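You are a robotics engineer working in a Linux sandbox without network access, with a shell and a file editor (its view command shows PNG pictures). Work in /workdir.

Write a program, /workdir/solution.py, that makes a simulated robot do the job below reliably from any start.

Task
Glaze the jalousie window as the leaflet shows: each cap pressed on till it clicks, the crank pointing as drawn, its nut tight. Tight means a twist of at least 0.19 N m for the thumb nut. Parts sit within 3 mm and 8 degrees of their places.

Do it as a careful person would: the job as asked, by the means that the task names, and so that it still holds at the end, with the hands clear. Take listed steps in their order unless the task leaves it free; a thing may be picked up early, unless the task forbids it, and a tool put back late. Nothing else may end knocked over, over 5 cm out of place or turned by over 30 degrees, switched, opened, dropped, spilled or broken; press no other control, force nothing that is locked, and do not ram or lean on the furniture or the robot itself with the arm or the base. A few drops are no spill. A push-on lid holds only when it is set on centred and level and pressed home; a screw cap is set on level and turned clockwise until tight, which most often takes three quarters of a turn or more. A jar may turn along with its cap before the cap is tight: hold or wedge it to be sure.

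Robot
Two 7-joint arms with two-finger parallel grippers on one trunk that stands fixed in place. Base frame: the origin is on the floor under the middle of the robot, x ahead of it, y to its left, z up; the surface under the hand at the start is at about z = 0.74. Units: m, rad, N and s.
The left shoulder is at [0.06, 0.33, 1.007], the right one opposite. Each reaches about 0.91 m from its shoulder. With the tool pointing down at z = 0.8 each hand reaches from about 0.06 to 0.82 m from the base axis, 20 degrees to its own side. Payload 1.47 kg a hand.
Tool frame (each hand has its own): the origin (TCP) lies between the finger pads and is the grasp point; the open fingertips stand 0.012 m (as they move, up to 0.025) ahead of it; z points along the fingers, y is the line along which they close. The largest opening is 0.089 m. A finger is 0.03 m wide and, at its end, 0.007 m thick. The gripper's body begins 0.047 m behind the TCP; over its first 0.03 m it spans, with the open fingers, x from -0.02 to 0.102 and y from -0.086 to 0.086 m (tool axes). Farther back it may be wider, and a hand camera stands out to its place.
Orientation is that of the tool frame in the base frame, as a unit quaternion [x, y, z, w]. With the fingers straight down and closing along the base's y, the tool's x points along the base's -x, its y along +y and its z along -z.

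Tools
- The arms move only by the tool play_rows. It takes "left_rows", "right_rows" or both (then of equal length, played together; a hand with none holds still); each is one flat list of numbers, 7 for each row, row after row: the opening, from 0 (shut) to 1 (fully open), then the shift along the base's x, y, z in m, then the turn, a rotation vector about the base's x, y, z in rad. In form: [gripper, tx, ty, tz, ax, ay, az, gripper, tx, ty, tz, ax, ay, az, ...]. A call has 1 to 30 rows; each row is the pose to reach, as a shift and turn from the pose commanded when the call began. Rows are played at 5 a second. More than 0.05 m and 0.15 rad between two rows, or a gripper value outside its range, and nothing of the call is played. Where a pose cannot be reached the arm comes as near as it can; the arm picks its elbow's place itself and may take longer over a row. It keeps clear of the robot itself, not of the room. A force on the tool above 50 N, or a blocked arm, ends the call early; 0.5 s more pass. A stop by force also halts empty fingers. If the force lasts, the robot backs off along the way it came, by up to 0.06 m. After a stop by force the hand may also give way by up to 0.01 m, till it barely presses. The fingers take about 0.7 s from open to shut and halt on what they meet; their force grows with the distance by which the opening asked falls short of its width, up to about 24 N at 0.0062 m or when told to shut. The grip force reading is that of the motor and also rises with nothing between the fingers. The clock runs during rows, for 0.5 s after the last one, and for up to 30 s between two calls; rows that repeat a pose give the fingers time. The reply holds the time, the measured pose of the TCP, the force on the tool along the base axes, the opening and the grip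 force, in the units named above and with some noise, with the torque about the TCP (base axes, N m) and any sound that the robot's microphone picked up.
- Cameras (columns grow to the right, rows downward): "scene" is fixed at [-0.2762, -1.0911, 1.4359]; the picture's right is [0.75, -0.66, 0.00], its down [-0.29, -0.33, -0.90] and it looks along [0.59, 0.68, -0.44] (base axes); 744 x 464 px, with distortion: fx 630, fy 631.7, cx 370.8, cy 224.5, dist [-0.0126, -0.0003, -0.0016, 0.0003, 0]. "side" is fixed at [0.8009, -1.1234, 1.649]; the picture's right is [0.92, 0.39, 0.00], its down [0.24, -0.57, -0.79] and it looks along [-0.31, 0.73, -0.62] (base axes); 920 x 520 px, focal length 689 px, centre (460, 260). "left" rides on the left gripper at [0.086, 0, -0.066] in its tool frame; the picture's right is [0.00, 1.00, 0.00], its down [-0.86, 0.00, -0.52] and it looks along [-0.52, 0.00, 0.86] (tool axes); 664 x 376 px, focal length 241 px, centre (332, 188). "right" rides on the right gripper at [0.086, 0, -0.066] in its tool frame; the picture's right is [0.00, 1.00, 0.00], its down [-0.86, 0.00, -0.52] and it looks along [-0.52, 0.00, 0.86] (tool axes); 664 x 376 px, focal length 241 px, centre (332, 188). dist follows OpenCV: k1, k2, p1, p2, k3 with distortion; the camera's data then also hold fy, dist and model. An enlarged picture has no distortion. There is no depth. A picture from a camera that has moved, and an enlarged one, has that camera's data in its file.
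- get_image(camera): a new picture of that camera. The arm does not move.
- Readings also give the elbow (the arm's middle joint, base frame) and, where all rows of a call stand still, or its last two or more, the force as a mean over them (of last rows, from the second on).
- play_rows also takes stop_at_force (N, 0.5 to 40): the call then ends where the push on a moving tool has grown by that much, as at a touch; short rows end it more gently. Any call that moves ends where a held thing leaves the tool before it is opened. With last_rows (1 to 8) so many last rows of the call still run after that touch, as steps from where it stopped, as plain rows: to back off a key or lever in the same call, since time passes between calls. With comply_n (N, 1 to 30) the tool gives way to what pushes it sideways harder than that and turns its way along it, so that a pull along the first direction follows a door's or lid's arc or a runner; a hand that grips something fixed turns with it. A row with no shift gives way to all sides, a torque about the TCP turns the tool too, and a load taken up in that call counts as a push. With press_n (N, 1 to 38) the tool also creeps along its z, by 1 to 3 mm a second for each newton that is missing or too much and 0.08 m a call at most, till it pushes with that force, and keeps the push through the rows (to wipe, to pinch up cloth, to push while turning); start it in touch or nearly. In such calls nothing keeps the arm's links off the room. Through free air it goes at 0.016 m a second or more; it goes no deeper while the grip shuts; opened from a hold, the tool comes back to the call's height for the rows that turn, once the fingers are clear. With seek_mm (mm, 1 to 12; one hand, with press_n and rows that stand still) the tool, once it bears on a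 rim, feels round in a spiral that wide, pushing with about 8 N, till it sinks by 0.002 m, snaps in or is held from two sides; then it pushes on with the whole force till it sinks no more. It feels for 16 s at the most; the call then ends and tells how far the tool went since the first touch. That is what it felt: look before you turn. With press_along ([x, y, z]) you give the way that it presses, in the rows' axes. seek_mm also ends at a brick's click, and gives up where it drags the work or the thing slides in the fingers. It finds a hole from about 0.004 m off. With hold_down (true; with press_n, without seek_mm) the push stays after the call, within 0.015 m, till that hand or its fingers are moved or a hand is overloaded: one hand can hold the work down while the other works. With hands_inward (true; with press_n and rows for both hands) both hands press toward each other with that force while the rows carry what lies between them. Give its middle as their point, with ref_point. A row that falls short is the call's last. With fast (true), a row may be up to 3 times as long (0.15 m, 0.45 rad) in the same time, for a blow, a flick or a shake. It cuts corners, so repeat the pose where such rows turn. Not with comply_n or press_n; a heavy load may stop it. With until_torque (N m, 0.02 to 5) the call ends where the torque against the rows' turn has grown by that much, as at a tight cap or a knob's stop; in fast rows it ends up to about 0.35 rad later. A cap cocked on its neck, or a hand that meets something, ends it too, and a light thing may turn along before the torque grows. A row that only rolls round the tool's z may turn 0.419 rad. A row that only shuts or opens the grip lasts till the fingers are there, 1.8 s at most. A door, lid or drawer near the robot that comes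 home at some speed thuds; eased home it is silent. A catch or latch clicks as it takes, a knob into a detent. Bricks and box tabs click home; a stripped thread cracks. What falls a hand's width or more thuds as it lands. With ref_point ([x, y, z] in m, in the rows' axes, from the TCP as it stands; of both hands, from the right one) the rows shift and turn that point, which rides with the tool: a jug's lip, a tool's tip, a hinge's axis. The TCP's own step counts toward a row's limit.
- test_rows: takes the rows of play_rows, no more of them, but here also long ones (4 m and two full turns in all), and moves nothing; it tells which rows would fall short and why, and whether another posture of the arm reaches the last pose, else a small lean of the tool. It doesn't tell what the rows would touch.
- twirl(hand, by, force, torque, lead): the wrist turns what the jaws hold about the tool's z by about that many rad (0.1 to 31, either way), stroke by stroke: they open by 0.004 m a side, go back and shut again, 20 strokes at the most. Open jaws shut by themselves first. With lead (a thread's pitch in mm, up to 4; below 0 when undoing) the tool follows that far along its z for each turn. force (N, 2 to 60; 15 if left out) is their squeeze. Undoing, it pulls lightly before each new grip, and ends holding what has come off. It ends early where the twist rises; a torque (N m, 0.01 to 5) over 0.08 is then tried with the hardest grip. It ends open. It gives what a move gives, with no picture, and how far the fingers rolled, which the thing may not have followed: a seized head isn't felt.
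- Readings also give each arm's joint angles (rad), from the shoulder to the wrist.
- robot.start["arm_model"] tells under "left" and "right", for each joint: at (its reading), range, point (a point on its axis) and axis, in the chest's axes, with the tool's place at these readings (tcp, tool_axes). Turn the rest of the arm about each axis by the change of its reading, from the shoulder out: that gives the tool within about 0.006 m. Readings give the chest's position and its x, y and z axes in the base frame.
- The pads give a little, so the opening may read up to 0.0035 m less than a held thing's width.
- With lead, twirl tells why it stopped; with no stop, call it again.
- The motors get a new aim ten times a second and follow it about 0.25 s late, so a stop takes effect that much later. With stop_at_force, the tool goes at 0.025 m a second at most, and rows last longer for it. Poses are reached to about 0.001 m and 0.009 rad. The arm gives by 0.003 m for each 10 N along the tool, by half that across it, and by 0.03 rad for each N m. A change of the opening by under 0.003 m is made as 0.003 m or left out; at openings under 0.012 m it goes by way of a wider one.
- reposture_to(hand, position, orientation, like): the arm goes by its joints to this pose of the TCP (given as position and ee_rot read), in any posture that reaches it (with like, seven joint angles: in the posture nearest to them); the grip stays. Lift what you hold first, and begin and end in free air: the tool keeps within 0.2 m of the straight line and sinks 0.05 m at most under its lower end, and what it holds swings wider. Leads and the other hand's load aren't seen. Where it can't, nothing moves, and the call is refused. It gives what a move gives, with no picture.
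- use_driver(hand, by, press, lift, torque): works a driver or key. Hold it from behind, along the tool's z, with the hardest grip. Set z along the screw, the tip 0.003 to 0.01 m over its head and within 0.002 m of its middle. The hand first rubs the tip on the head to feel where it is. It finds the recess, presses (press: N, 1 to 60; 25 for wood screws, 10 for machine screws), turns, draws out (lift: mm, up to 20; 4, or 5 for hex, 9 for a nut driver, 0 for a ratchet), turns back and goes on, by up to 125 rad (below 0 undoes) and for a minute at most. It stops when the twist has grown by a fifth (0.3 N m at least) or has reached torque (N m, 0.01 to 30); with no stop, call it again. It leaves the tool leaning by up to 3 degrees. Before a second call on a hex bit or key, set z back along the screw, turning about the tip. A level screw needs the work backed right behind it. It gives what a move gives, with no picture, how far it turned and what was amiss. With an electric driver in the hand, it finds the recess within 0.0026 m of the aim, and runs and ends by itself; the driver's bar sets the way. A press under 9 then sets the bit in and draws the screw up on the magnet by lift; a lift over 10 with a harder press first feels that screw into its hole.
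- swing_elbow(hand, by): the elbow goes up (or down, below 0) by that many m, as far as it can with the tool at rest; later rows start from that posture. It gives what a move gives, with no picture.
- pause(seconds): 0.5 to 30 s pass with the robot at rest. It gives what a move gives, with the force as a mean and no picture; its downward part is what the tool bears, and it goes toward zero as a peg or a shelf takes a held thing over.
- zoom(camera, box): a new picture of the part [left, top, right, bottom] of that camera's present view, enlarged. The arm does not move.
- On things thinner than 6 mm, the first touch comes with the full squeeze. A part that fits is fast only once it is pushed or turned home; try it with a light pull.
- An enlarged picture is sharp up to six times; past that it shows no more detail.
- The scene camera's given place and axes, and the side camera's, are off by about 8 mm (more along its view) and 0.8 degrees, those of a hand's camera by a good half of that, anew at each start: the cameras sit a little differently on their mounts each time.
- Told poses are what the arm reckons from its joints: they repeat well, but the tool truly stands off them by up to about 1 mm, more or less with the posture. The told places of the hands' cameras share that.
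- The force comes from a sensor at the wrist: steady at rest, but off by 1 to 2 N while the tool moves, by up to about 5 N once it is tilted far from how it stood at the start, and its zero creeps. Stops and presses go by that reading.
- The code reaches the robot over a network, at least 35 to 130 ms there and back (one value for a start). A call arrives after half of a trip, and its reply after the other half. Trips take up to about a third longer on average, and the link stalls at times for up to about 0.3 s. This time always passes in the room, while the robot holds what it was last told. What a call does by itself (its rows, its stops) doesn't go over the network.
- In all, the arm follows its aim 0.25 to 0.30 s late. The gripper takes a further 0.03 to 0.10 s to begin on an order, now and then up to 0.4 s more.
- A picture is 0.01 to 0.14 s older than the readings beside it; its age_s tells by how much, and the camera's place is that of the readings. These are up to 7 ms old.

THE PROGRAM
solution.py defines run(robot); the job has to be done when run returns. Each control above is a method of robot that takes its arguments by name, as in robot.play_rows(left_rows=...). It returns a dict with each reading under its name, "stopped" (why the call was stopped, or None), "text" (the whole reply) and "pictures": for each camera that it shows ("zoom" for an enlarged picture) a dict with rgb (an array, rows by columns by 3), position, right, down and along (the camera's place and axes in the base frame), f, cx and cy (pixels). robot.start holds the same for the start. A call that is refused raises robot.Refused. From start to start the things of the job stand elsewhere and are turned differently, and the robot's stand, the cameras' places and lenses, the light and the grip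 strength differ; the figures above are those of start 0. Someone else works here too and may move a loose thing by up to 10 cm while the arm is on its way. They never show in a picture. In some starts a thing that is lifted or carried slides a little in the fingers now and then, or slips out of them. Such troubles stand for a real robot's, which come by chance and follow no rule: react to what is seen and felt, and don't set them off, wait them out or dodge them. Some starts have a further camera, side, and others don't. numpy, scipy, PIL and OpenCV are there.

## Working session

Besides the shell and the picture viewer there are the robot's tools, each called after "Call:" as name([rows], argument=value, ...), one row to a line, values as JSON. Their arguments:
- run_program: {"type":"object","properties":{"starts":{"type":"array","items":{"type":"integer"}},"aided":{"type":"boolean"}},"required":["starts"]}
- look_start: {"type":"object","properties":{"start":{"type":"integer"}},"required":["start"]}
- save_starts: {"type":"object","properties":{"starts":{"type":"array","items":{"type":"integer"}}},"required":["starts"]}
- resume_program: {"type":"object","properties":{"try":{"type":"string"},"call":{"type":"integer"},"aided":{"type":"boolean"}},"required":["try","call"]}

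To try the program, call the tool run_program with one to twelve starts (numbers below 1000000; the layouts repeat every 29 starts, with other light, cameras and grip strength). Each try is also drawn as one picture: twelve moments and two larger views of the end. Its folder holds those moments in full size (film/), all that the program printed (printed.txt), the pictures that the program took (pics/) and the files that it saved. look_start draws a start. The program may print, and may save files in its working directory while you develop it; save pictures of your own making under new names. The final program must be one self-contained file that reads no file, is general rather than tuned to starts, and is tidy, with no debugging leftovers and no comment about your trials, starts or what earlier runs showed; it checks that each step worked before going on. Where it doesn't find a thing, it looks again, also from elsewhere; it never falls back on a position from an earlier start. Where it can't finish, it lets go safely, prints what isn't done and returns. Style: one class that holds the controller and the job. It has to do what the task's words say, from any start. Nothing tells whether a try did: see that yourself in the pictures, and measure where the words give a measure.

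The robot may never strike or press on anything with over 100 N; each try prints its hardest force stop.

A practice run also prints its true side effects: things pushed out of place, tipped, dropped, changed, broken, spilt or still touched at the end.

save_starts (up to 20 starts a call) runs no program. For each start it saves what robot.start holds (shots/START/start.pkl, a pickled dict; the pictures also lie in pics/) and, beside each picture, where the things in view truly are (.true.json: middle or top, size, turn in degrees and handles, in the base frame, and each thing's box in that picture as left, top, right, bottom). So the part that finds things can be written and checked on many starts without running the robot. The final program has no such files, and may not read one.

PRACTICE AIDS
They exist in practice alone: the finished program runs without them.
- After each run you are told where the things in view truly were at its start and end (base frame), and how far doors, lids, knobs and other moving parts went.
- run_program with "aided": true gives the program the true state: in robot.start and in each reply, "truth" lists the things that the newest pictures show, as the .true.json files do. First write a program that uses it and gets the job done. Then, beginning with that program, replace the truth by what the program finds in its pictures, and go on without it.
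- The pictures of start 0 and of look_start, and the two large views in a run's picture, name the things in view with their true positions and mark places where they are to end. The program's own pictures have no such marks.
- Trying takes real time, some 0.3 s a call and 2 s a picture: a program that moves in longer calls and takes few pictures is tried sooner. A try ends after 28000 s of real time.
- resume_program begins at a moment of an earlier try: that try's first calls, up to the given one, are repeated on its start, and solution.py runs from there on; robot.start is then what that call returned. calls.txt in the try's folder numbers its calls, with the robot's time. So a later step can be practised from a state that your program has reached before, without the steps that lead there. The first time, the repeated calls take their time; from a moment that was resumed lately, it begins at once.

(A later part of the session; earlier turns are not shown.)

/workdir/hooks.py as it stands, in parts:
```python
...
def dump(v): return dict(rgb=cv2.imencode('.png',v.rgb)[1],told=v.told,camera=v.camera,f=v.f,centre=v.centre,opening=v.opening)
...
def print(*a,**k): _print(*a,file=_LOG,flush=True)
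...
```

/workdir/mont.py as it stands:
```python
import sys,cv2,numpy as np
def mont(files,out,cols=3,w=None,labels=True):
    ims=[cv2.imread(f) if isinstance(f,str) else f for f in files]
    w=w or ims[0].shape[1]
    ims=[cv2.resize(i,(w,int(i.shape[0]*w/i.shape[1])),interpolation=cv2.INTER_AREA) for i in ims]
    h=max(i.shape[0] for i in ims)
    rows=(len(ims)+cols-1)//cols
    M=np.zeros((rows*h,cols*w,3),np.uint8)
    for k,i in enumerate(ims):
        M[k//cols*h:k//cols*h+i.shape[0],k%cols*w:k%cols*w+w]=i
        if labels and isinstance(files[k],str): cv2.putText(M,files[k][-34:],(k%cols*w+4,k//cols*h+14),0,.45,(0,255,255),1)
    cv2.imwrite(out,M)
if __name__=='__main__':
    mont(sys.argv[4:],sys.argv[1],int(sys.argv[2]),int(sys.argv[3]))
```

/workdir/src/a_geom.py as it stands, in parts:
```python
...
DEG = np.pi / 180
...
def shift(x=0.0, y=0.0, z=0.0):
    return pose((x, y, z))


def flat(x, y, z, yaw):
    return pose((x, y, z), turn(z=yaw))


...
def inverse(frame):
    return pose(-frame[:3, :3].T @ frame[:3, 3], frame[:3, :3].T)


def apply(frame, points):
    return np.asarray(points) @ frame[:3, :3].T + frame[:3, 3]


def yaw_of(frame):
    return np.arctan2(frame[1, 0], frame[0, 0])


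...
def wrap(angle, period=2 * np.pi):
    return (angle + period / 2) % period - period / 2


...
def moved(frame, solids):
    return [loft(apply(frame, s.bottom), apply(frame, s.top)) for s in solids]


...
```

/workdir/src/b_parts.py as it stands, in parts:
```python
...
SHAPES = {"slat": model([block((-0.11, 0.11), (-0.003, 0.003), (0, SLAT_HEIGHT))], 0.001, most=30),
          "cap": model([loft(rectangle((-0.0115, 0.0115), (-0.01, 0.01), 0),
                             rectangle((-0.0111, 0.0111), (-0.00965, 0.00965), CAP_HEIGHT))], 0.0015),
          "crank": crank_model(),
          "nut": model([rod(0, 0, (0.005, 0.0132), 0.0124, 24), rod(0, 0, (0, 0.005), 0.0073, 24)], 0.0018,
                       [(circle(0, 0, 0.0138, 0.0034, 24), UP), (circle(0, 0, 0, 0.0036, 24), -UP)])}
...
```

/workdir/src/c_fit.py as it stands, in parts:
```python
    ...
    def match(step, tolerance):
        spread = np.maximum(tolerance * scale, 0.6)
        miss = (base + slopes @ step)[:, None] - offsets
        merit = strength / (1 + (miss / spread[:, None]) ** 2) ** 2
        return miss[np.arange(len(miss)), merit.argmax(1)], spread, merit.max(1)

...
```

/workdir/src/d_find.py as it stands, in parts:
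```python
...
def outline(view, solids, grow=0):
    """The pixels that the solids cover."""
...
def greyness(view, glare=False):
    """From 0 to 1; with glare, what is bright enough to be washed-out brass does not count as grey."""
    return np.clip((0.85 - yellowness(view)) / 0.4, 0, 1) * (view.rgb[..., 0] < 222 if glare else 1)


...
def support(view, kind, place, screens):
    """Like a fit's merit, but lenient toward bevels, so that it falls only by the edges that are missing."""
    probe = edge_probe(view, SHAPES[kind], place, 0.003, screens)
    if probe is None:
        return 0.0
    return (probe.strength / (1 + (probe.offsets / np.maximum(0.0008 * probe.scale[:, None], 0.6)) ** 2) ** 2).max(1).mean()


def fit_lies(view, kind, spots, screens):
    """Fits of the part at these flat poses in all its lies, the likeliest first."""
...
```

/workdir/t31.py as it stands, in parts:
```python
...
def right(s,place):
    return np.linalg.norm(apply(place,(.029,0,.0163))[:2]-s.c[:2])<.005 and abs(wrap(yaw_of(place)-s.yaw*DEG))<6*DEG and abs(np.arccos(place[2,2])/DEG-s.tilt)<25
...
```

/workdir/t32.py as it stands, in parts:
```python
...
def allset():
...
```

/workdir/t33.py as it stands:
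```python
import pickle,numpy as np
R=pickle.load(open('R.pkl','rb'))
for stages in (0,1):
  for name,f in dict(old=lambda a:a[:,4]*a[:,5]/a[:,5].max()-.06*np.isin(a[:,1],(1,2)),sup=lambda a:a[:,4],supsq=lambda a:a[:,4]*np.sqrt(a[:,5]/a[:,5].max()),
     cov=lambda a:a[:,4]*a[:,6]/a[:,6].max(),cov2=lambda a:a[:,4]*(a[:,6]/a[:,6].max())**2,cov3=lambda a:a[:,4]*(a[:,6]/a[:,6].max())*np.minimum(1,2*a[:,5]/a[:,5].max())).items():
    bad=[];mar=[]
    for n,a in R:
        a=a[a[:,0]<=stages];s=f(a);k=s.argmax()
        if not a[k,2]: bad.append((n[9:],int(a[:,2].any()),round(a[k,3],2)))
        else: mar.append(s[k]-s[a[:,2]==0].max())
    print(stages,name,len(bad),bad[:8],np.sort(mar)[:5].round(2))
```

Call:
run_program(starts=[1,4,7,2,9,12], aided=true)

```text
start 1: the program ran to its end; ended at 438 s after 281 calls; force stops 0; side effects: none; picture: runs/042_start1/film.png
truly, at the start (base frame, m): green slat middle [0.559, 0.49, 0.798], turned -113.0 degrees; green slat middle [0.527, 0.417, 0.798], turned -113.0 degrees; frosted slat middle [0.575, 0.527, 0.798], turned -113.0 degrees; frosted slat middle [0.543, 0.454, 0.798], turned -113.0 degrees; window crank middle [0.465, 0.207, 0.757], turned 173.0 degrees; clip cap middle [0.413, -0.024, 0.748], turned 153.0 degrees; clip cap middle [0.662, -0.294, 0.748], turned -124.0 degrees; clip cap middle [0.506, 0.081, 0.748], turned 70.0 degrees; clip cap middle [0.31, -0.155, 0.748], turned 55.0 degrees; clip cap middle [0.442, -0.219, 0.748], turned 173.0 degrees; clip cap middle [0.586, -0.181, 0.748], turned -4.0 degrees; clip cap middle [0.569, -0.002, 0.748], turned -89.0 degrees; clip cap middle [0.684, -0.249, 0.748], turned 158.0 degrees; thumb nut middle [0.302, -0.234, 0.747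], turned -103.0 degrees; slat holder middle [0.551, 0.472, 0.76], turned -113.0 degrees; leaflet middle [0.794, 0.127, 0.873], turned -88.0 degrees
truly, at the end (base frame, m): green slat middle [0.559, 0.49, 0.798], turned -113.0 degrees; green slat middle [0.527, 0.417, 0.798], turned -113.0 degrees; frosted slat middle [0.575, 0.527, 0.798], turned -113.0 degrees; frosted slat middle [0.543, 0.454, 0.798], turned -113.0 degrees; window crank middle [0.677, 0.103, 0.757], turned -68.0 degrees; clip cap middle [0.324, -0.138, 0.748], turned -100.0 degrees; clip cap middle [0.662, -0.294, 0.748], turned -124.0 degrees; clip cap middle [0.52, -0.116, 0.748], turned -90.0 degrees; clip cap middle [0.307, -0.157, 0.748], turned 54.0 degrees; clip cap middle [0.442, -0.219, 0.748], turned 173.0 degrees; clip cap middle [0.585, -0.198, 0.748], turned 34.0 degrees; clip cap middle [0.381, -0.112, 0.748], turned 5.0 degrees; clip cap middle [0.684, -0.249, 0.748], turned 158.0 degrees; thumb nut middle [0.302, -0.234, 0.747], turned -103.0 degrees; leaflet middle [0.794, 0.127, 0.873], turned -88.0 degrees
(seconds=2)
                                        ~~~~~~^^^^^^^^^^^^^^^^^^^^^^^^^^^^^^
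  File "solution.py", line 967, in move
    raise Trouble(f"the {hand} hand did not get through: {self.reading['stopped'] or 'out of reach'}")
<run_path>.Trouble: the left hand did not get through: out of reach

real 535

start 4: the program ran to its end; ended at 433 s after 275 calls; force stops 0; side effects: none; picture: runs/042_start4/film.png
truly, at the start (base frame, m): green slat middle [0.66, 0.47, 0.798], turned -93.0 degrees; green slat middle [0.656, 0.39, 0.798], turned -93.0 degrees; frosted slat middle [0.661, 0.51, 0.798], turned -93.0 degrees; frosted slat middle [0.658, 0.43, 0.798], turned -93.0 degrees; window crank middle [0.611, 0.045, 0.757], turned 28.0 degrees; clip cap middle [0.508, -0.305, 0.748], turned 171.0 degrees; clip cap middle [0.463, -0.381, 0.748], turned 136.0 degrees; clip cap middle [0.606, -0.18, 0.748], turned -83.0 degrees; clip cap middle [0.552, -0.081, 0.748], turned -101.0 degrees; clip cap middle [0.558, -0.239, 0.748], turned 145.0 degrees; clip cap middle [0.482, -0.172, 0.748], turned 81.0 degrees; clip cap middle [0.677, -0.358, 0.748], turned 73.0 degrees; clip cap middle [0.567, -0.468, 0.748], turned 87.0 degrees; thumb nut middle [0.666, -0.079, 0.747], turned 85.0 degrees
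truly, at the end (base frame, m): green slat middle [0.66, 0.47, 0.798], turned -93.0 degrees; green slat middle [0.656, 0.39, 0.798], turned -93.0 degrees; frosted slat middle [0.661, 0.51, 0.798], turned -93.0 degrees; frosted slat middle [0.658, 0.43, 0.798], turned -93.0 degrees; window crank middle [0.507, -0.173, 0.75], turned -81.0 degrees; clip cap middle [0.508, -0.305, 0.748], turned 171.0 degrees; clip cap middle [0.463, -0.381, 0.748], turned 136.0 degrees; clip cap middle [0.604, -0.156, 0.75], turned 97.0 degrees; clip cap middle [0.431, -0.166, 0.748], turned 90.0 degrees; clip cap middle [0.558, -0.239, 0.748], turned 145.0 degrees; clip cap middle [0.482, -0.172, 0.748], turned 81.0 degrees; clip cap middle [0.69, -0.363, 0.748], turned 69.0 degrees; clip cap middle [0.567, -0.468, 0.748], turned 87.0 degrees; thumb nut middle [0.452, -0.226, 0.747], turned 85.0 degrees; slat holder middle [0.659, 0.45, 0.76], turned -93.0 degrees
seconds=2)
                                        ~~~~~~^^^^^^^^^^^^^^^^^^^^^^^^^^^^^^
  File "solution.py", line 967, in move
    raise Trouble(f"the {hand} hand did not get through: {self.reading['stopped'] or 'out of reach'}")
<run_path>.Trouble: the right hand did not get through: out of reach

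real 527

start 7: the program ran to its end; ended at 986 s after 677 calls; force stops 0; side effects: jl cap5 on the floor; picture: runs/042_start7/film.png
truly, at the start (base frame, m): green slat middle [0.402, 0.341, 0.798], turned -91.0 degrees; green slat middle [0.4, 0.261, 0.798], turned -91.0 degrees; frosted slat middle [0.402, 0.381, 0.798], turned -91.0 degrees; frosted slat middle [0.401, 0.301, 0.798], turned -91.0 degrees; window crank middle [0.657, -0.53, 0.757], turned 31.0 degrees; clip cap middle [0.443, 0.079, 0.748], turned 159.0 degrees; clip cap middle [0.671, -0.107, 0.748], turned -128.0 degrees; clip cap middle [0.45, -0.374, 0.748], turned 130.0 degrees; clip cap middle [0.595, -0.369, 0.748], turned -164.0 degrees; clip cap middle [0.615, -0.227, 0.748], turned 170.0 degrees; clip cap middle [0.528, -0.519, 0.748], turned -109.0 degrees; clip cap middle [0.385, -0.253, 0.748], turned -15.0 degrees; clip cap middle [0.659, -0.3, 0.748], turned 102.0 degrees; thumb nut middle [0.463, -0.156, 0.747], turned 120.0 degrees; slat holder middle [0.401, 0.321, 0.76], turned -91.0 degrees
truly, at the end (base frame, m): green slat middle [0.402, 0.341, 0.798], turned -91.0 degrees; green slat middle [0.4, 0.261, 0.798], turned -91.0 degrees; frosted slat middle [0.402, 0.381, 0.798], turned -91.0 degrees; frosted slat middle [0.401, 0.301, 0.798], turned -91.0 degrees; window crank middle [0.436, -0.505, 0.75], turned -105.0 degrees; clip cap middle [0.51, -0.265, 0.748], turned 91.0 degrees; clip cap middle [0.412, -0.305, 0.748], turned -60.0 degrees; clip cap middle [0.45, -0.374, 0.748], turned 130.0 degrees; clip cap middle [0.563, -0.253, 0.748], turned -116.0 degrees; clip cap middle [0.615, -0.227, 0.748], turned 170.0 degrees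; clip cap middle [0.945, -1.375, 0.01], turned 66.0 degrees; clip cap middle [0.385, -0.253, 0.748], turned -15.0 degrees; clip cap middle [0.659, -0.3, 0.748], turned 102.0 degrees; thumb nut middle [0.45, -0.266, 0.747], turned 120.0 degrees; slat holder middle [0.401, 0.321, 0.76], turned -91.0 degrees
real 1041

start 2: the program ran to its end; ended at 1022 s after 790 calls; force stops 0; side effects: jl cap5 on the floor; picture: runs/042_start2/film.png
truly, at the start (base frame, m): green slat middle [0.427, 0.565, 0.798], turned -77.0 degrees; green slat middle [0.444, 0.487, 0.798], turned -77.0 degrees; frosted slat middle [0.418, 0.604, 0.798], turned -77.0 degrees; frosted slat middle [0.435, 0.526, 0.798], turned -77.0 degrees; window crank middle [0.52, 0.115, 0.757], turned -124.0 degrees; clip cap middle [0.411, 0.031, 0.748], turned -140.0 degrees; clip cap middle [0.673, -0.326, 0.748], turned 95.0 degrees; clip cap middle [0.462, -0.128, 0.748], turned -104.0 degrees; clip cap middle [0.3, 0.0, 0.748], turned 101.0 degrees; clip cap middle [0.322, -0.272, 0.748], turned 56.0 degrees; clip cap middle [0.576, -0.328, 0.748], turned -94.0 degrees; clip cap middle [0.517, 0.034, 0.748], turned -66.0 degrees; clip cap middle [0.399, -0.107, 0.748], turned -116.0 degrees; thumb nut middle [0.622, -0.06, 0.747], turned 12.0 degrees; slat holder middle [0.431, 0.546, 0.76], turned -77.0 degrees
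truly, at the end (base frame, m): green slat middle [0.427, 0.565, 0.798], turned -77.0 degrees; green slat middle [0.444, 0.487, 0.798], turned -77.0 degrees; frosted slat middle [0.418, 0.604, 0.798], turned -77.0 degrees; frosted slat middle [0.435, 0.526, 0.798], turned -77.0 degrees; window crank middle [0.59, -0.434, 0.75], turned 26.0 degrees; clip cap middle [0.51, -0.066, 0.748], turned 90.0 degrees; clip cap middle [0.673, -0.326, 0.748], turned 95.0 degrees; clip cap middle [0.462, -0.128, 0.748], turned -104.0 degrees; clip cap middle [0.3, 0.0, 0.748], turned 101.0 degrees; clip cap middle [0.322, -0.272, 0.748], turned 56.0 degrees; clip cap middle [-0.595, -0.312, 0.008], turned -147.0 degrees; clip cap middle [0.449, -0.063, 0.748], turned -90.0 degrees; clip cap middle [0.399, -0.107, 0.748], turned -116.0 degrees; thumb nut middle [0.622, -0.06, 0.747], turned 12.0 degrees; leaflet middle [0.829, 0.149, 0.873], turned -91.0 degrees; slat holder middle [0.431, 0.546, 0.76], turned -77.0 degrees
real 1196

start 9: the program ran to its end; ended at 439 s after 307 calls; force stops 0; side effects: none; picture: runs/042_start9/film.png
truly, at the start (base frame, m): green slat middle [0.6, 0.304, 0.798], turned -98.0 degrees; green slat middle [0.589, 0.225, 0.798], turned -98.0 degrees; frosted slat middle [0.605, 0.344, 0.798], turned -98.0 degrees; frosted slat middle [0.595, 0.264, 0.798], turned -98.0 degrees; window crank middle [0.731, -0.314, 0.757], turned -75.0 degrees; clip cap middle [0.425, -0.36, 0.748], turned 148.0 degrees; clip cap middle [0.572, -0.318, 0.748], turned -27.0 degrees; clip cap middle [0.476, -0.371, 0.748], turned -167.0 degrees; clip cap middle [0.674, -0.371, 0.748], turned 140.0 degrees; clip cap middle [0.821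, -0.39, 0.748], turned -14.0 degrees; clip cap middle [0.669, -0.436, 0.748], turned -108.0 degrees; clip cap middle [0.397, -0.293, 0.748], turned 74.0 degrees; clip cap middle [0.589, -0.432, 0.748], turned 91.0 degrees; thumb nut middle [0.589, -0.239, 0.747], turned -17.0 degrees; slat holder middle [0.597, 0.284, 0.76], turned -98.0 degrees
truly, at the end (base frame, m): green slat middle [0.6, 0.304, 0.798], turned -98.0 degrees; green slat middle [0.589, 0.225, 0.798], turned -98.0 degrees; frosted slat middle [0.605, 0.344, 0.798], turned -98.0 degrees; frosted slat middle [0.595, 0.264, 0.798], turned -98.0 degrees; window crank middle [0.575, -0.586, 0.757], turned -103.0 degrees; clip cap middle [0.425, -0.36, 0.748], turned 148.0 degrees; clip cap middle [0.54, -0.313, 0.748], turned -146.0 degrees; clip cap middle [0.476, -0.371, 0.748], turned -167.0 degrees; clip cap middle [0.674, -0.371, 0.748], turned 140.0 degrees; clip cap middle [0.821, -0.39, 0.748], turned -14.0 degrees; clip cap middle [0.669, -0.436, 0.748], turned -108.0 degrees; clip cap middle [0.397, -0.293, 0.748], turned 74.0 degrees; clip cap middle [0.608, -0.404, 0.748], turned 150.0 degrees; thumb nut middle [0.51, -0.316, 0.747], turned -15.0 degrees
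real 529

start 12: the program ran to its end; ended at 923 s after 596 calls; force stops 0; side effects: none; picture: runs/042_start12/film.png
truly, at the start (base frame, m): green slat middle [0.472, 0.613, 0.798], turned -79.0 degrees; green slat middle [0.488, 0.534, 0.798], turned -79.0 degrees; frosted slat middle [0.464, 0.652, 0.798], turned -79.0 degrees; frosted slat middle [0.48, 0.573, 0.798], turned -79.0 degrees; window crank middle [0.542, -0.322, 0.757], turned -53.0 degrees; clip cap middle [0.59, 0.086, 0.748], turned -3.0 degrees; clip cap middle [0.514, -0.214, 0.748], turned -14.0 degrees; clip cap middle [0.48, -0.133, 0.748], turned -62.0 degrees; clip cap middle [0.509, 0.161, 0.748], turned 58.0 degrees; clip cap middle [0.54, -0.116, 0.748], turned 99.0 degrees; clip cap middle [0.677, 0.25, 0.748], turned 95.0 degrees; clip cap middle [0.514, 0.114, 0.748], turned -57.0 degrees; clip cap middle [0.745, -0.083, 0.748], turned 30.0 degrees; thumb nut middle [0.485, -0.019, 0.747], turned -12.0 degrees; slat holder middle [0.476, 0.593, 0.76], turned -79.0 degrees
truly, at the end (base frame, m): green slat middle [0.472, 0.613, 0.798], turned -79.0 degrees; green slat middle [0.488, 0.534, 0.798], turned -79.0 degrees; frosted slat middle [0.464, 0.652, 0.798], turned -79.0 degrees; frosted slat middle [0.48, 0.573, 0.798], turned -79.0 degrees; window crank middle [0.601, -0.039, 0.75], turned -4.0 degrees; clip cap middle [0.481, -0.077, 0.748], turned -90.0 degrees; clip cap middle [0.514, -0.214, 0.748], turned -14.0 degrees; clip cap middle [0.48, -0.133, 0.748], turned -62.0 degrees; clip cap middle [0.421, -0.015, 0.748], turned 0.0 degrees; clip cap middle [0.539, -0.153, 0.748], turned 115.0 degrees; clip cap middle [0.421,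 -0.076, 0.748], turned 90.0 degrees; clip cap middle [0.541, -0.015, 0.748], turned 0.0 degrees; clip cap middle [0.745, -0.083, 0.748], turned 30.0 degrees; thumb nut middle [0.485, -0.019, 0.747], turned -12.0 degrees; slat holder middle [0.476, 0.593, 0.76], turned -79.0 degrees
real 1033
```

```bash
cd /workdir; for s in 1 4 7 2 9 12; do echo "## $s"; W=150 ./lg runs/042_start$s | sed -n '/== clear/,$p' | grep -E 'take .* crank|drag .*crank|^fetch|GOT|FAILED|^tumble|thud|Error' | sed -E 's/.*(any|ready) crank lie ([0-9]).*(right|left) cost ([-0-9.]+) pitch (-?[0-9]+).*/\1\2\3:\5/; s/GOT crank in /|/; s/ drag .*/drag/; s/.*t=([0-9]+).*thud.*/(thud \1)/; s/fetch crank: //' | tr '\n' ' '; echo; done
```

```text
## 1
ready0right:20 |12 s any1right:55 ready0right:20 |66 s ready0right:10 |48 s any2right:55 ready0left:20 |70 s tumble the left hand did not get through: out of reach (thud 436) 
## 4
ready0right:20 |17 s drag any5right:0 any1right:10 any1left:48 ready0left:10 |168 s ready0right:10 |44 s tumble the right hand did not get through: out of reach (thud 432) 
## 7
ready0right:20 |12 s any1right:55 ready0right:20 |84 s ready0right:20 |43 s (thud 314) any1right:20 the crank slipped from the fingers any2right:20 any2right:55 the right hand did not get through: out of reach any4right:30 a crank is no longer where it lay any4right:30 a crank is no longer where it lay ready0right:20 the crank slipped from the fingers ready0right:20 |658 s 
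## 2
ready0right:20 |11 s (thud 162) (thud 163) ready0right:20 |81 s ready0right:20 |85 s no part that is needed is in sight and in reach no part that is needed is in sight and in reach no part that is needed is in sight and in reach no part that is needed is in sight and in reach no part that is needed is in sight and in reach no part that is needed is in sight and in reach no part that is needed is in sight and in reach no part that is needed is in sight and in reach FAILED crank 
## 9
ready0right:20 |13 s any1right:55 ready0right:20 |81 s any2right:55 ready0right:10 |78 s (thud 298) any2right:20 any2left:48 ready0left:10 |115 s tumble the left hand did not get through: out of reach (thud 426) the left hand did not get through: out of reach the left hand did not get through: out of reach the left hand did not get through: out of reach the left hand did not get through: out of reach the left hand did not get through: out of reach the left hand did not get through: out of reach the left hand did not get through: out of reach the left hand did not get through: out of reach FAILED crank 
## 12
ready0right:20 |16 s any2right:20 any2left:55 ready0right:20 |120 s ready0right:10 a crank is no longer where it lay ready0right:10 |95 s any2right:20 any2right:55 ready0right:20 |106 s any1right:20 any1left:55 ready0right:20 |122 s any2right:20 any2right:55 ready0right:20 |112 s any2right:55 any0right:20 ready0right:10 |105 s 
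```

```bash
cd /workdir; W=170 ./lg runs/042_start9 | sed -n '/tumble the left/,$p' | head -12; W=170 ./lg runs/042_start9 | grep -B8 'tumble the left'; echo "## 7"; W=170 ./lg runs/042_start7 | grep -B7 -A3 'did not get through'; W=170 ./lg runs/042_start7 | grep -B5 'crank is no longer' | grep -v 'cap\|sight'; echo "## 2"; W=170 ./lg runs/042_start2 | grep crank | tail -42 | head -14
```

```text
tumble the left hand did not get through: out of reach
 [286] t=426.6 {} ['heard: thud']
TUMBLED crank
 [289] test: left hand would fall short: row 1, 2, 3, 4, 5, 6, 7, 8, 9, 10 (row 1: joint 4 at its end (1 is at the shoulder); short by 0.074 m and 0.087 rad; another post
 [290] t=432.0 {'fast': True} ['left hand out of reach, approached as far as the arm can: row 1 (row 1: joint 4 at its end (1 is at the shoulder); short by 0.025 m and 0.
fetch crank: the left hand did not get through: out of reach
 [291] test: left hand would fall short: row 1, 2, 3, 4, 5, 6, 7, 8, 9, 10 (row 1: joint 4 at its end (1 is at the shoulder); short by 0.093 m and 0.105 rad; another post
 [292] t=433.0 {'fast': True} ['left hand out of reach, approached as far as the arm can: row 1 (row 1: joint 4 at its end (1 is at the shoulder); short by 0.054 m and 0.
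fetch crank: the left hand did not get through: out of reach
 [293] test: left hand would fall short: row 1, 2, 3, 4, 5, 6, 7, 8, 9, 10 (row 1: joint 4 at its end (1 is at the shoulder); short by 0.093 m and 0.105 rad; another post
 [294] t=434.0 {'fast': True} ['left hand out of reach, approached as far as the arm can: row 1 (row 1: joint 4 at its end (1 is at the shoulder); short by 0.054 m and 0.
fetch crank: the left hand did not get through: out of reach
 take [272] ready crank lie 0 skew 0 floor 2 at [447.9 399.9 23.8] left cost 0.5 pitch 10 slide 0 w 24 open 38 head 24
 fit#87 [275] fit_lying m0.52 n130 d [-0.4 0.3 0.3 -0. 0. -0.2]
 lifted t= 416.9 24.4 27.8 [0.8, -0.3, -1.2]
== fetch_crank: call 281 t=417 real=506
GOT crank in 115 s
 [282] test: left hand would fall short: row 12, 13, 14 (row 12: the arm is stretched; short by 0.064 m and 0.087 rad; no clear posture reaches the last pose from here)
 [284] REPOSTURE [-0.016, -0.449, -0.192, 2.229, -0.016, 1.007, -0.197]
 [285] t=425.3 {'fast': True} ['left hand out of reach, approached as far as the arm can: row 16 (row 16: the arm is stretched; short by 0.011 m and 0.017 rad)']
tumble the left hand did not get through: out of reach
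## 7
 fit#132 [365] fit_lying m0.44 n198 d [0.6 0.2 0.3 -0. -0. -0. ]
 lifted t= 541.6 14.3 28.0 [0.2, -1.2, 0.1]
 [374] t=551.1 {f: 2.5} STOP row 23 force []
 [374] lower to -8.0 f2.5 -> 0.4 [1. -0.5 0.4 -0.2 -0. -0.4] [0.7, -1.2, 0.1] STOP
 [377] test: right hand would fall short: row 7 (row 7: joint 2, 4 at its end (1 is at the shoulder); short by 0.01 m and 0.052 rad; no clear posture reaches the last pos
 [379] REPOSTURE [-0.009, -0.445, -0.197, 2.225, -0.016, 1.011, -0.195]
 [380] t=560.7 {'fast': True} ['right hand out of reach, approached as far as the arm can: row 6 (row 6: joint 2 at its end (1 is at the shoulder); short by 0.014 m and 0
fetch crank: the right hand did not get through: out of reach
 fit#133 [383] find_holder m0.24 n442 d [8.5 -1.3 -0. 0. -0. 1.1]
 fit#134 [383] find_holder m0.28 n439 d [10.2 -1.1 0. 0. -0. 1. ]
 fit#135 [383] find_holder m0.23 n445 d [6. -1.2 0. 0. -0. 1.1]
 take [445] any crank lie 4 skew 0 floor 2 at [354.7 -297.4 -4.4] right cost -2.6 pitch 30 slide 0 w 22 open 40 head -60
 fit#165 [450] fit_lying m0.15 n188 d [2. 3.7 0. 0. -0. -2.7]
fetch crank: a crank is no longer where it lay
--
 take [511] any crank lie 4 skew 0 floor 2 at [354.8 -297.3 -4.4] right cost -2.6 pitch 30 slide 0 w 22 open 40 head -60
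 fit#197 [516] fit_lying m0.15 n188 d [2.2 3.8 0. 0. -0. -2.7]
fetch crank: a crank is no longer where it lay
## 2
 part#22 crank lie 0 [535.7 139. 739.5] yaw -124 4.3s
 TRUE 22 window crank [0.52, 0.115, 0.757] yaw -124.0 tilt 0
 take [98] any crank lie 0 skew 0 floor 15 at [535.7 139. -124. ] right cost 4.0 pitch 20 slide 0 w 15 open 29 head 56
 part#43 crank lie 0 [333.9 -132.7 739.4] yaw -29 3.4s
 TRUE 43 window crank [0.36, -0.146, 0.757] yaw -29.0 tilt 0
 take [117] ready crank lie 0 skew 0 floor 2 at [333.9 -132.7 -29.5] right cost 0.1 pitch 20 slide 0 w 24 open 38 head -29
== fetch_crank: call 124 t=157 real=196
GOT crank in 11 s
TUMBLED crank
 part#46 crank lie 0 [578.6 -323.7 739.7] yaw 56 6.6s
 TRUE 46 window crank [0.596, -0.298, 0.757] yaw 56.0 tilt 0
 take [185] ready crank lie 0 skew 0 floor 2 at [578.6 -323.7 56. ] right cost 0.1 pitch 20 slide 0 w 24 open 38 head 56
== fetch_crank: call 196 t=247 real=305
GOT crank in 81 s
```

```bash
cd /workdir; W=170 ./lg runs/042_start2 | awk '/TUMBLED/{c++} c>=3' | grep -v 'TRUE\|holder' | head -36; W=260 ./lg runs/042_start7 | grep -E '\[37[4-9]\]|\[380\]|take \[36'; rm -f v/a.png; n=$(W=170 ./lg runs/042_start2 | awk '/TUMBLED/{c++} c>=3' | grep -o 'fit#[0-9]* .*sight_frame' | head -3 | sed 's/fit#\([0-9]*\).*/\1/'); python3 mont.py v/a.png 3 620 $(for i in $n; do printf "runs/042_start2/fit/%03d.jpg " $i; done) runs/042_start7/fit/165.jpg $(grep -o 'part#[0-9]* crank lie 4' runs/042_start7/log.txt | head -2| sed 's/part#\([0-9]*\).*/runs\/042_start7\/fit\/\1.jpg/')
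```

```text
TUMBLED crank
 fit#89 [277] sight_frame m0.35 n1125 d [0.8 -0. 0.1 0. -0.1 0. ]
 part#90 nut lie 0 [621.8 -60.4 739.5] yaw -0 2.4s
 part#91 cap lie 0 [320.4 -274.8 739.5] yaw 146 3.4s
 part#92 cap lie 0 [673. -327.9 739.4] yaw 5 5.1s
 part#93 cap lie 0 [397.9 -108. 739.5] yaw -26 3.8s
 part#94 cap lie 0 [448.5 -63.9 739.4] yaw -0 3.7s
 part#95 cap lie 0 [460.9 -129.8 739.5] yaw 166 4.6s
 part#96 cap lie 0 [509. -67. 739.4] yaw 0 4.2s
 fit#97 [287] sight_frame m0.38 n586 d [0.6 0.7 -1.1 -0.1 -0.1 -0. ]
 part#98 cap none [610. -422.] 3.0s
 part#99 cap none [590. -426.] 3.0s
 fit#100 [292] sight_frame m0.41 n350 d [0.2 0.3 -0.8 -0. 0. 0. ]
 part#101 cap none [610. -420.] 2.9s
 part#102 cap none [590. -426.] 2.8s
 fit#103 [297] sight_frame m0.42 n655 d [-0.3 0.3 0.6 -0.1 0. -0. ]
 part#104 cap none [612. -418.] 2.2s
 fit#105 [301] sight_frame m0.40 n1030 d [0.1 -0.5 -0.2 -0. 0. 0. ]
 part#106 cap lie 0 [299.2 0.6 739.4] yaw 12 3.6s
 part#107 cap none [608. -416.] 3.8s
 fit#108 [308] sight_frame m0.37 n1142 d [-0.1 0.4 -0.4 0. -0.2 -0.2]
 fit#109 [313] sight_frame m0.36 n1048 d [1.1 -0.5 0.7 -0. -0.1 -0. ]
 fit#110 [316] sight_frame m0.39 n1009 d [0.6 0.1 -0.6 0.2 0. -0.1]
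 part#111 cap none [612. -424.] 3.2s
 fit#112 [320] sight_frame m0.42 n469 d [-0.1 -0.4 0.5 -0.1 0. 0. ]
 part#113 cap none [610. -418.] 2.3s
 part#114 cap none [590. -422.] 3.0s
 fit#115 [327] sight_frame m0.39 n876 d [-0.8 -0.1 -1.6 -0.1 -0. -0.1]
 fit#116 [332] sight_frame m0.40 n1039 d [-0.1 -0.5 0.4 -0.1 0.1 -0.1]
 fit#117 [337] sight_frame m0.40 n793 d [-1. 1. -0.6 -0. -0.1 -0.2]
fetch crank: no part that is needed is in sight and in reach
 fit#127 [345] sight_frame m0.35 n1124 d [1.1 -0.4 0.5 -0. -0.1 0. ]
 part#128 nut lie 0 [621.4 -60.1 739.5] yaw -0 1.3s
 part#129 cap lie 0 [320.1 -274.5 739.5] yaw 146 2.3s
 part#130 cap lie 0 [397.7 -107.7 739.5] yaw -26 2.1s
 part#131 cap lie 0 [448.3 -63.5 739.4] yaw 0 2.2s
 take [362] any crank lie 2 skew 0 floor 0 at [328.9 -396.1 20.5] right cost -3.0 pitch 55 slide 0 w 15 open 29 head 120
 [374] t=551.1 {f: 2.5} STOP row 23 force []
 [374] lower to -8.0 f2.5 -> 0.4 [1. -0.5 0.4 -0.2 -0. -0.4] [0.7, -1.2, 0.1] STOP
 [377] test: right hand would fall short: row 7 (row 7: joint 2, 4 at its end (1 is at the shoulder); short by 0.01 m and 0.052 rad; no clear posture reaches the last pose from here; it does with the tool turned b
 [379] REPOSTURE [-0.009, -0.445, -0.197, 2.225, -0.016, 1.011, -0.195]
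 [380] t=560.7 {'fast': True} ['right hand out of reach, approached as far as the arm can: row 6 (row 6: joint 2 at its end (1 is at the shoulder); short by 0.014 m and 0.017 rad)']
```

View /workdir/v/a.png

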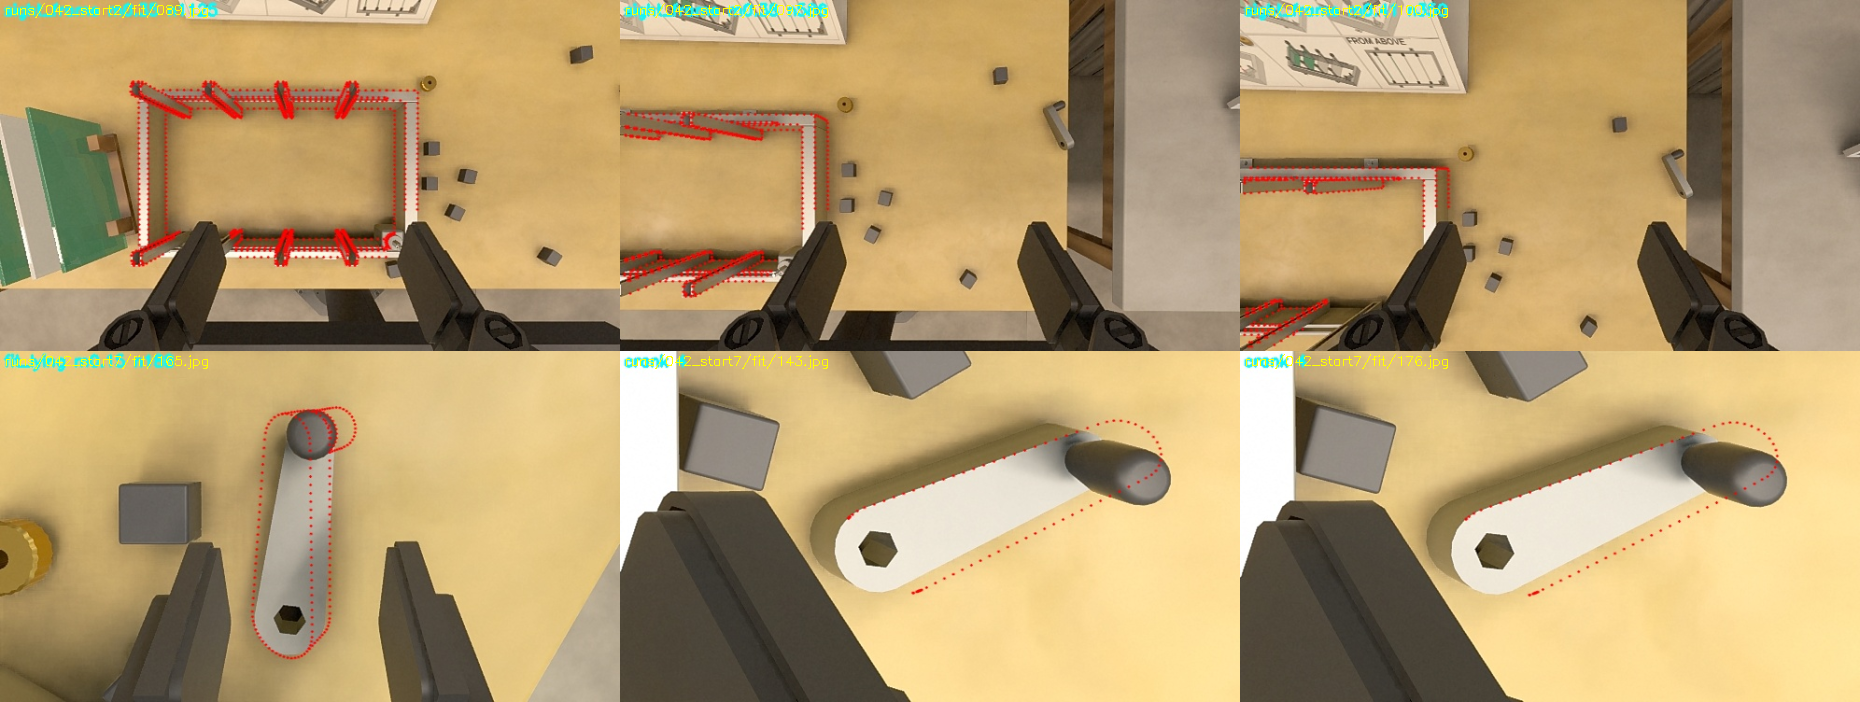

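```bash
cd /workdir; cat > t34.py <<'E'
exec(open('/workdir/t32.py').read().split('\nif __name__')[0])
def upright_set():
    out=[]
    for d in sorted(glob.glob('runs/03[46]_*')+glob.glob('runs/040_*')):
        for l in open(d+'/log.txt'):
            if 'INJECT drop crank' in l or 'crank slipped' in l: break
            m=re.match(r'\s+part#(\d+) crank lie 0 \[ *(\S+) +(\S+) +(\S+) *\] yaw (\S+)',l)
            if m and not(d.endswith('x')):
                s=get(d[5:],int(m[1]));s.yaw,s.tilt,s.name=float(m[5]),0,f'{d[5:]}#{m[1]}'
                s.c=apply(flat(float(m[2])/1e3,float(m[3])/1e3,.74,s.yaw*DEG),(.029,0,0));s.spots=[p@shift(0,y) for p in s.spots for y in(0,-.01,.01)];out.append(s)
    return out
if __name__=='__main__':
  import multiprocessing as mp
  S=[s for s in allset() if s.name.startswith('042')]+upright_set();print(len(S))
  def one(i):
    s=S[i];v=s.view;grey=greyness(v)*~outline(v,[*s.screens,*v.screens]);row=[]
    for f in fit_lies(v,'crank',s.spots,s.screens):
        o=outline(v,moved(f.place,SHAPES['crank'].solids))
        row.append((0,f.lie,right(s,f.place),f.merit,support(v,'crank',f.place,s.screens),f.seen,grey[o].sum(),o.sum()))
    return s.name,np.array(row,float)
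  cv2.setNumThreads(1)
  with mp.get_context('fork').Pool(2) as p: R=p.map(one,range(len(S)))
  pickle.dump(R,open('R2.pkl','wb'))
E
time OMP_NUM_THREADS=1 OPENBLAS_NUM_THREADS=1 timeout 560 python3 t34.py; sed -i "s/R=pickle.load(open('R.pkl','rb'))/R=pickle.load(open('R.pkl','rb'))+pickle.load(open('R2.pkl','rb'))/; s/for stages in (0,1)/for stages in (1,)/; s/n\[9:\]/n[1:3]+n[9:]/; s/round(a\[k,3\],2)/float(round(a[k,3],2))/" t33.py; python3 t33.py
```

```text
129
1 old 9 [('411#76', 1, 0.41), ('411#753', 1, 0.3), ('411#1410', 1, 0.35), ('414#685', 1, 0.28), ('417#324', 1, 0.49), ('421#64', 0, 0.16), ('424#47', 1, 0.17), ('427#143', 0, 0.18)] [0.   0.01 0.01 0.02 0.02]
1 sup 5 [('417#173', 1, 0.52), ('421#64', 0, 0.15), ('424#47', 1, 0.16), ('427#143', 0, 0.27), ('427#208', 0, 0.29)] [0.04 0.05 0.06 0.06 0.06]
1 supsq 4 [('421#64', 0, 0.18), ('424#47', 1, 0.16), ('427#143', 0, 0.27), ('427#208', 0, 0.26)] [0.04 0.05 0.05 0.06 0.06]
1 cov 4 [('421#64', 0, 0.15), ('424#47', 1, 0.17), ('427#143', 0, 0.27), ('427#208', 0, 0.29)] [0.03 0.06 0.08 0.08 0.09]
1 cov2 4 [('421#64', 0, 0.15), ('424#47', 1, 0.17), ('427#143', 0, 0.32), ('427#208', 0, 0.29)] [0.02 0.05 0.08 0.09 0.1 ]
1 cov3 4 [('421#64', 0, 0.15), ('424#47', 1, 0.17), ('427#143', 0, 0.27), ('427#208', 0, 0.27)] [0.03 0.06 0.08 0.08 0.09]
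real	3m56.030s
user	7m22.596s
sys	0m0.533s
```

```bash
cd /workdir; cat > t35.py <<'E'
exec(open('/workdir/t34.py').read().split('\nif __name__')[0])
S=allset()+upright_set();E=[]
for s in S:
    T=flat(*s.c[:2],.74,s.yaw*DEG)@shift(-.029);p=min(s.spots[::len(s.spots)//2],key=lambda p:abs(wrap(yaw_of(p)-yaw_of(T))))
    e=inverse(T)@p@shift(.029);E.append((s.tilt,(e[0,3]-.029)*1e3,e[1,3]*1e3,yaw_of(e)/DEG))
    if s.name in('042_start1#64','042_start4#47','042_start7#143','042_start7#208'): print(s.name,np.round(E[-1]))
E=np.array(E)
for t in(0,90): print(t,np.percentile(abs(E[E[:,0]==t][:,1:]),[50,90,97,100],axis=0).T.round(0))
E
python3 t35.py
```

```text
042_start1#64 [  0. -22.  -6.  11.]
042_start4#47 [162.  -5.  -8. -13.]
042_start7#143 [ 0. 12. -2. -1.]
042_start7#208 [ 0. 15. -2. -1.]
0 [[ 1.  2.  5. 22.]
 [ 0.  2.  2.  6.]
 [ 1.  2.  3. 11.]]
90 [[ 3.  5.  7.  8.]
 [ 9. 11. 14. 17.]
 [ 7. 11. 16. 21.]]
```

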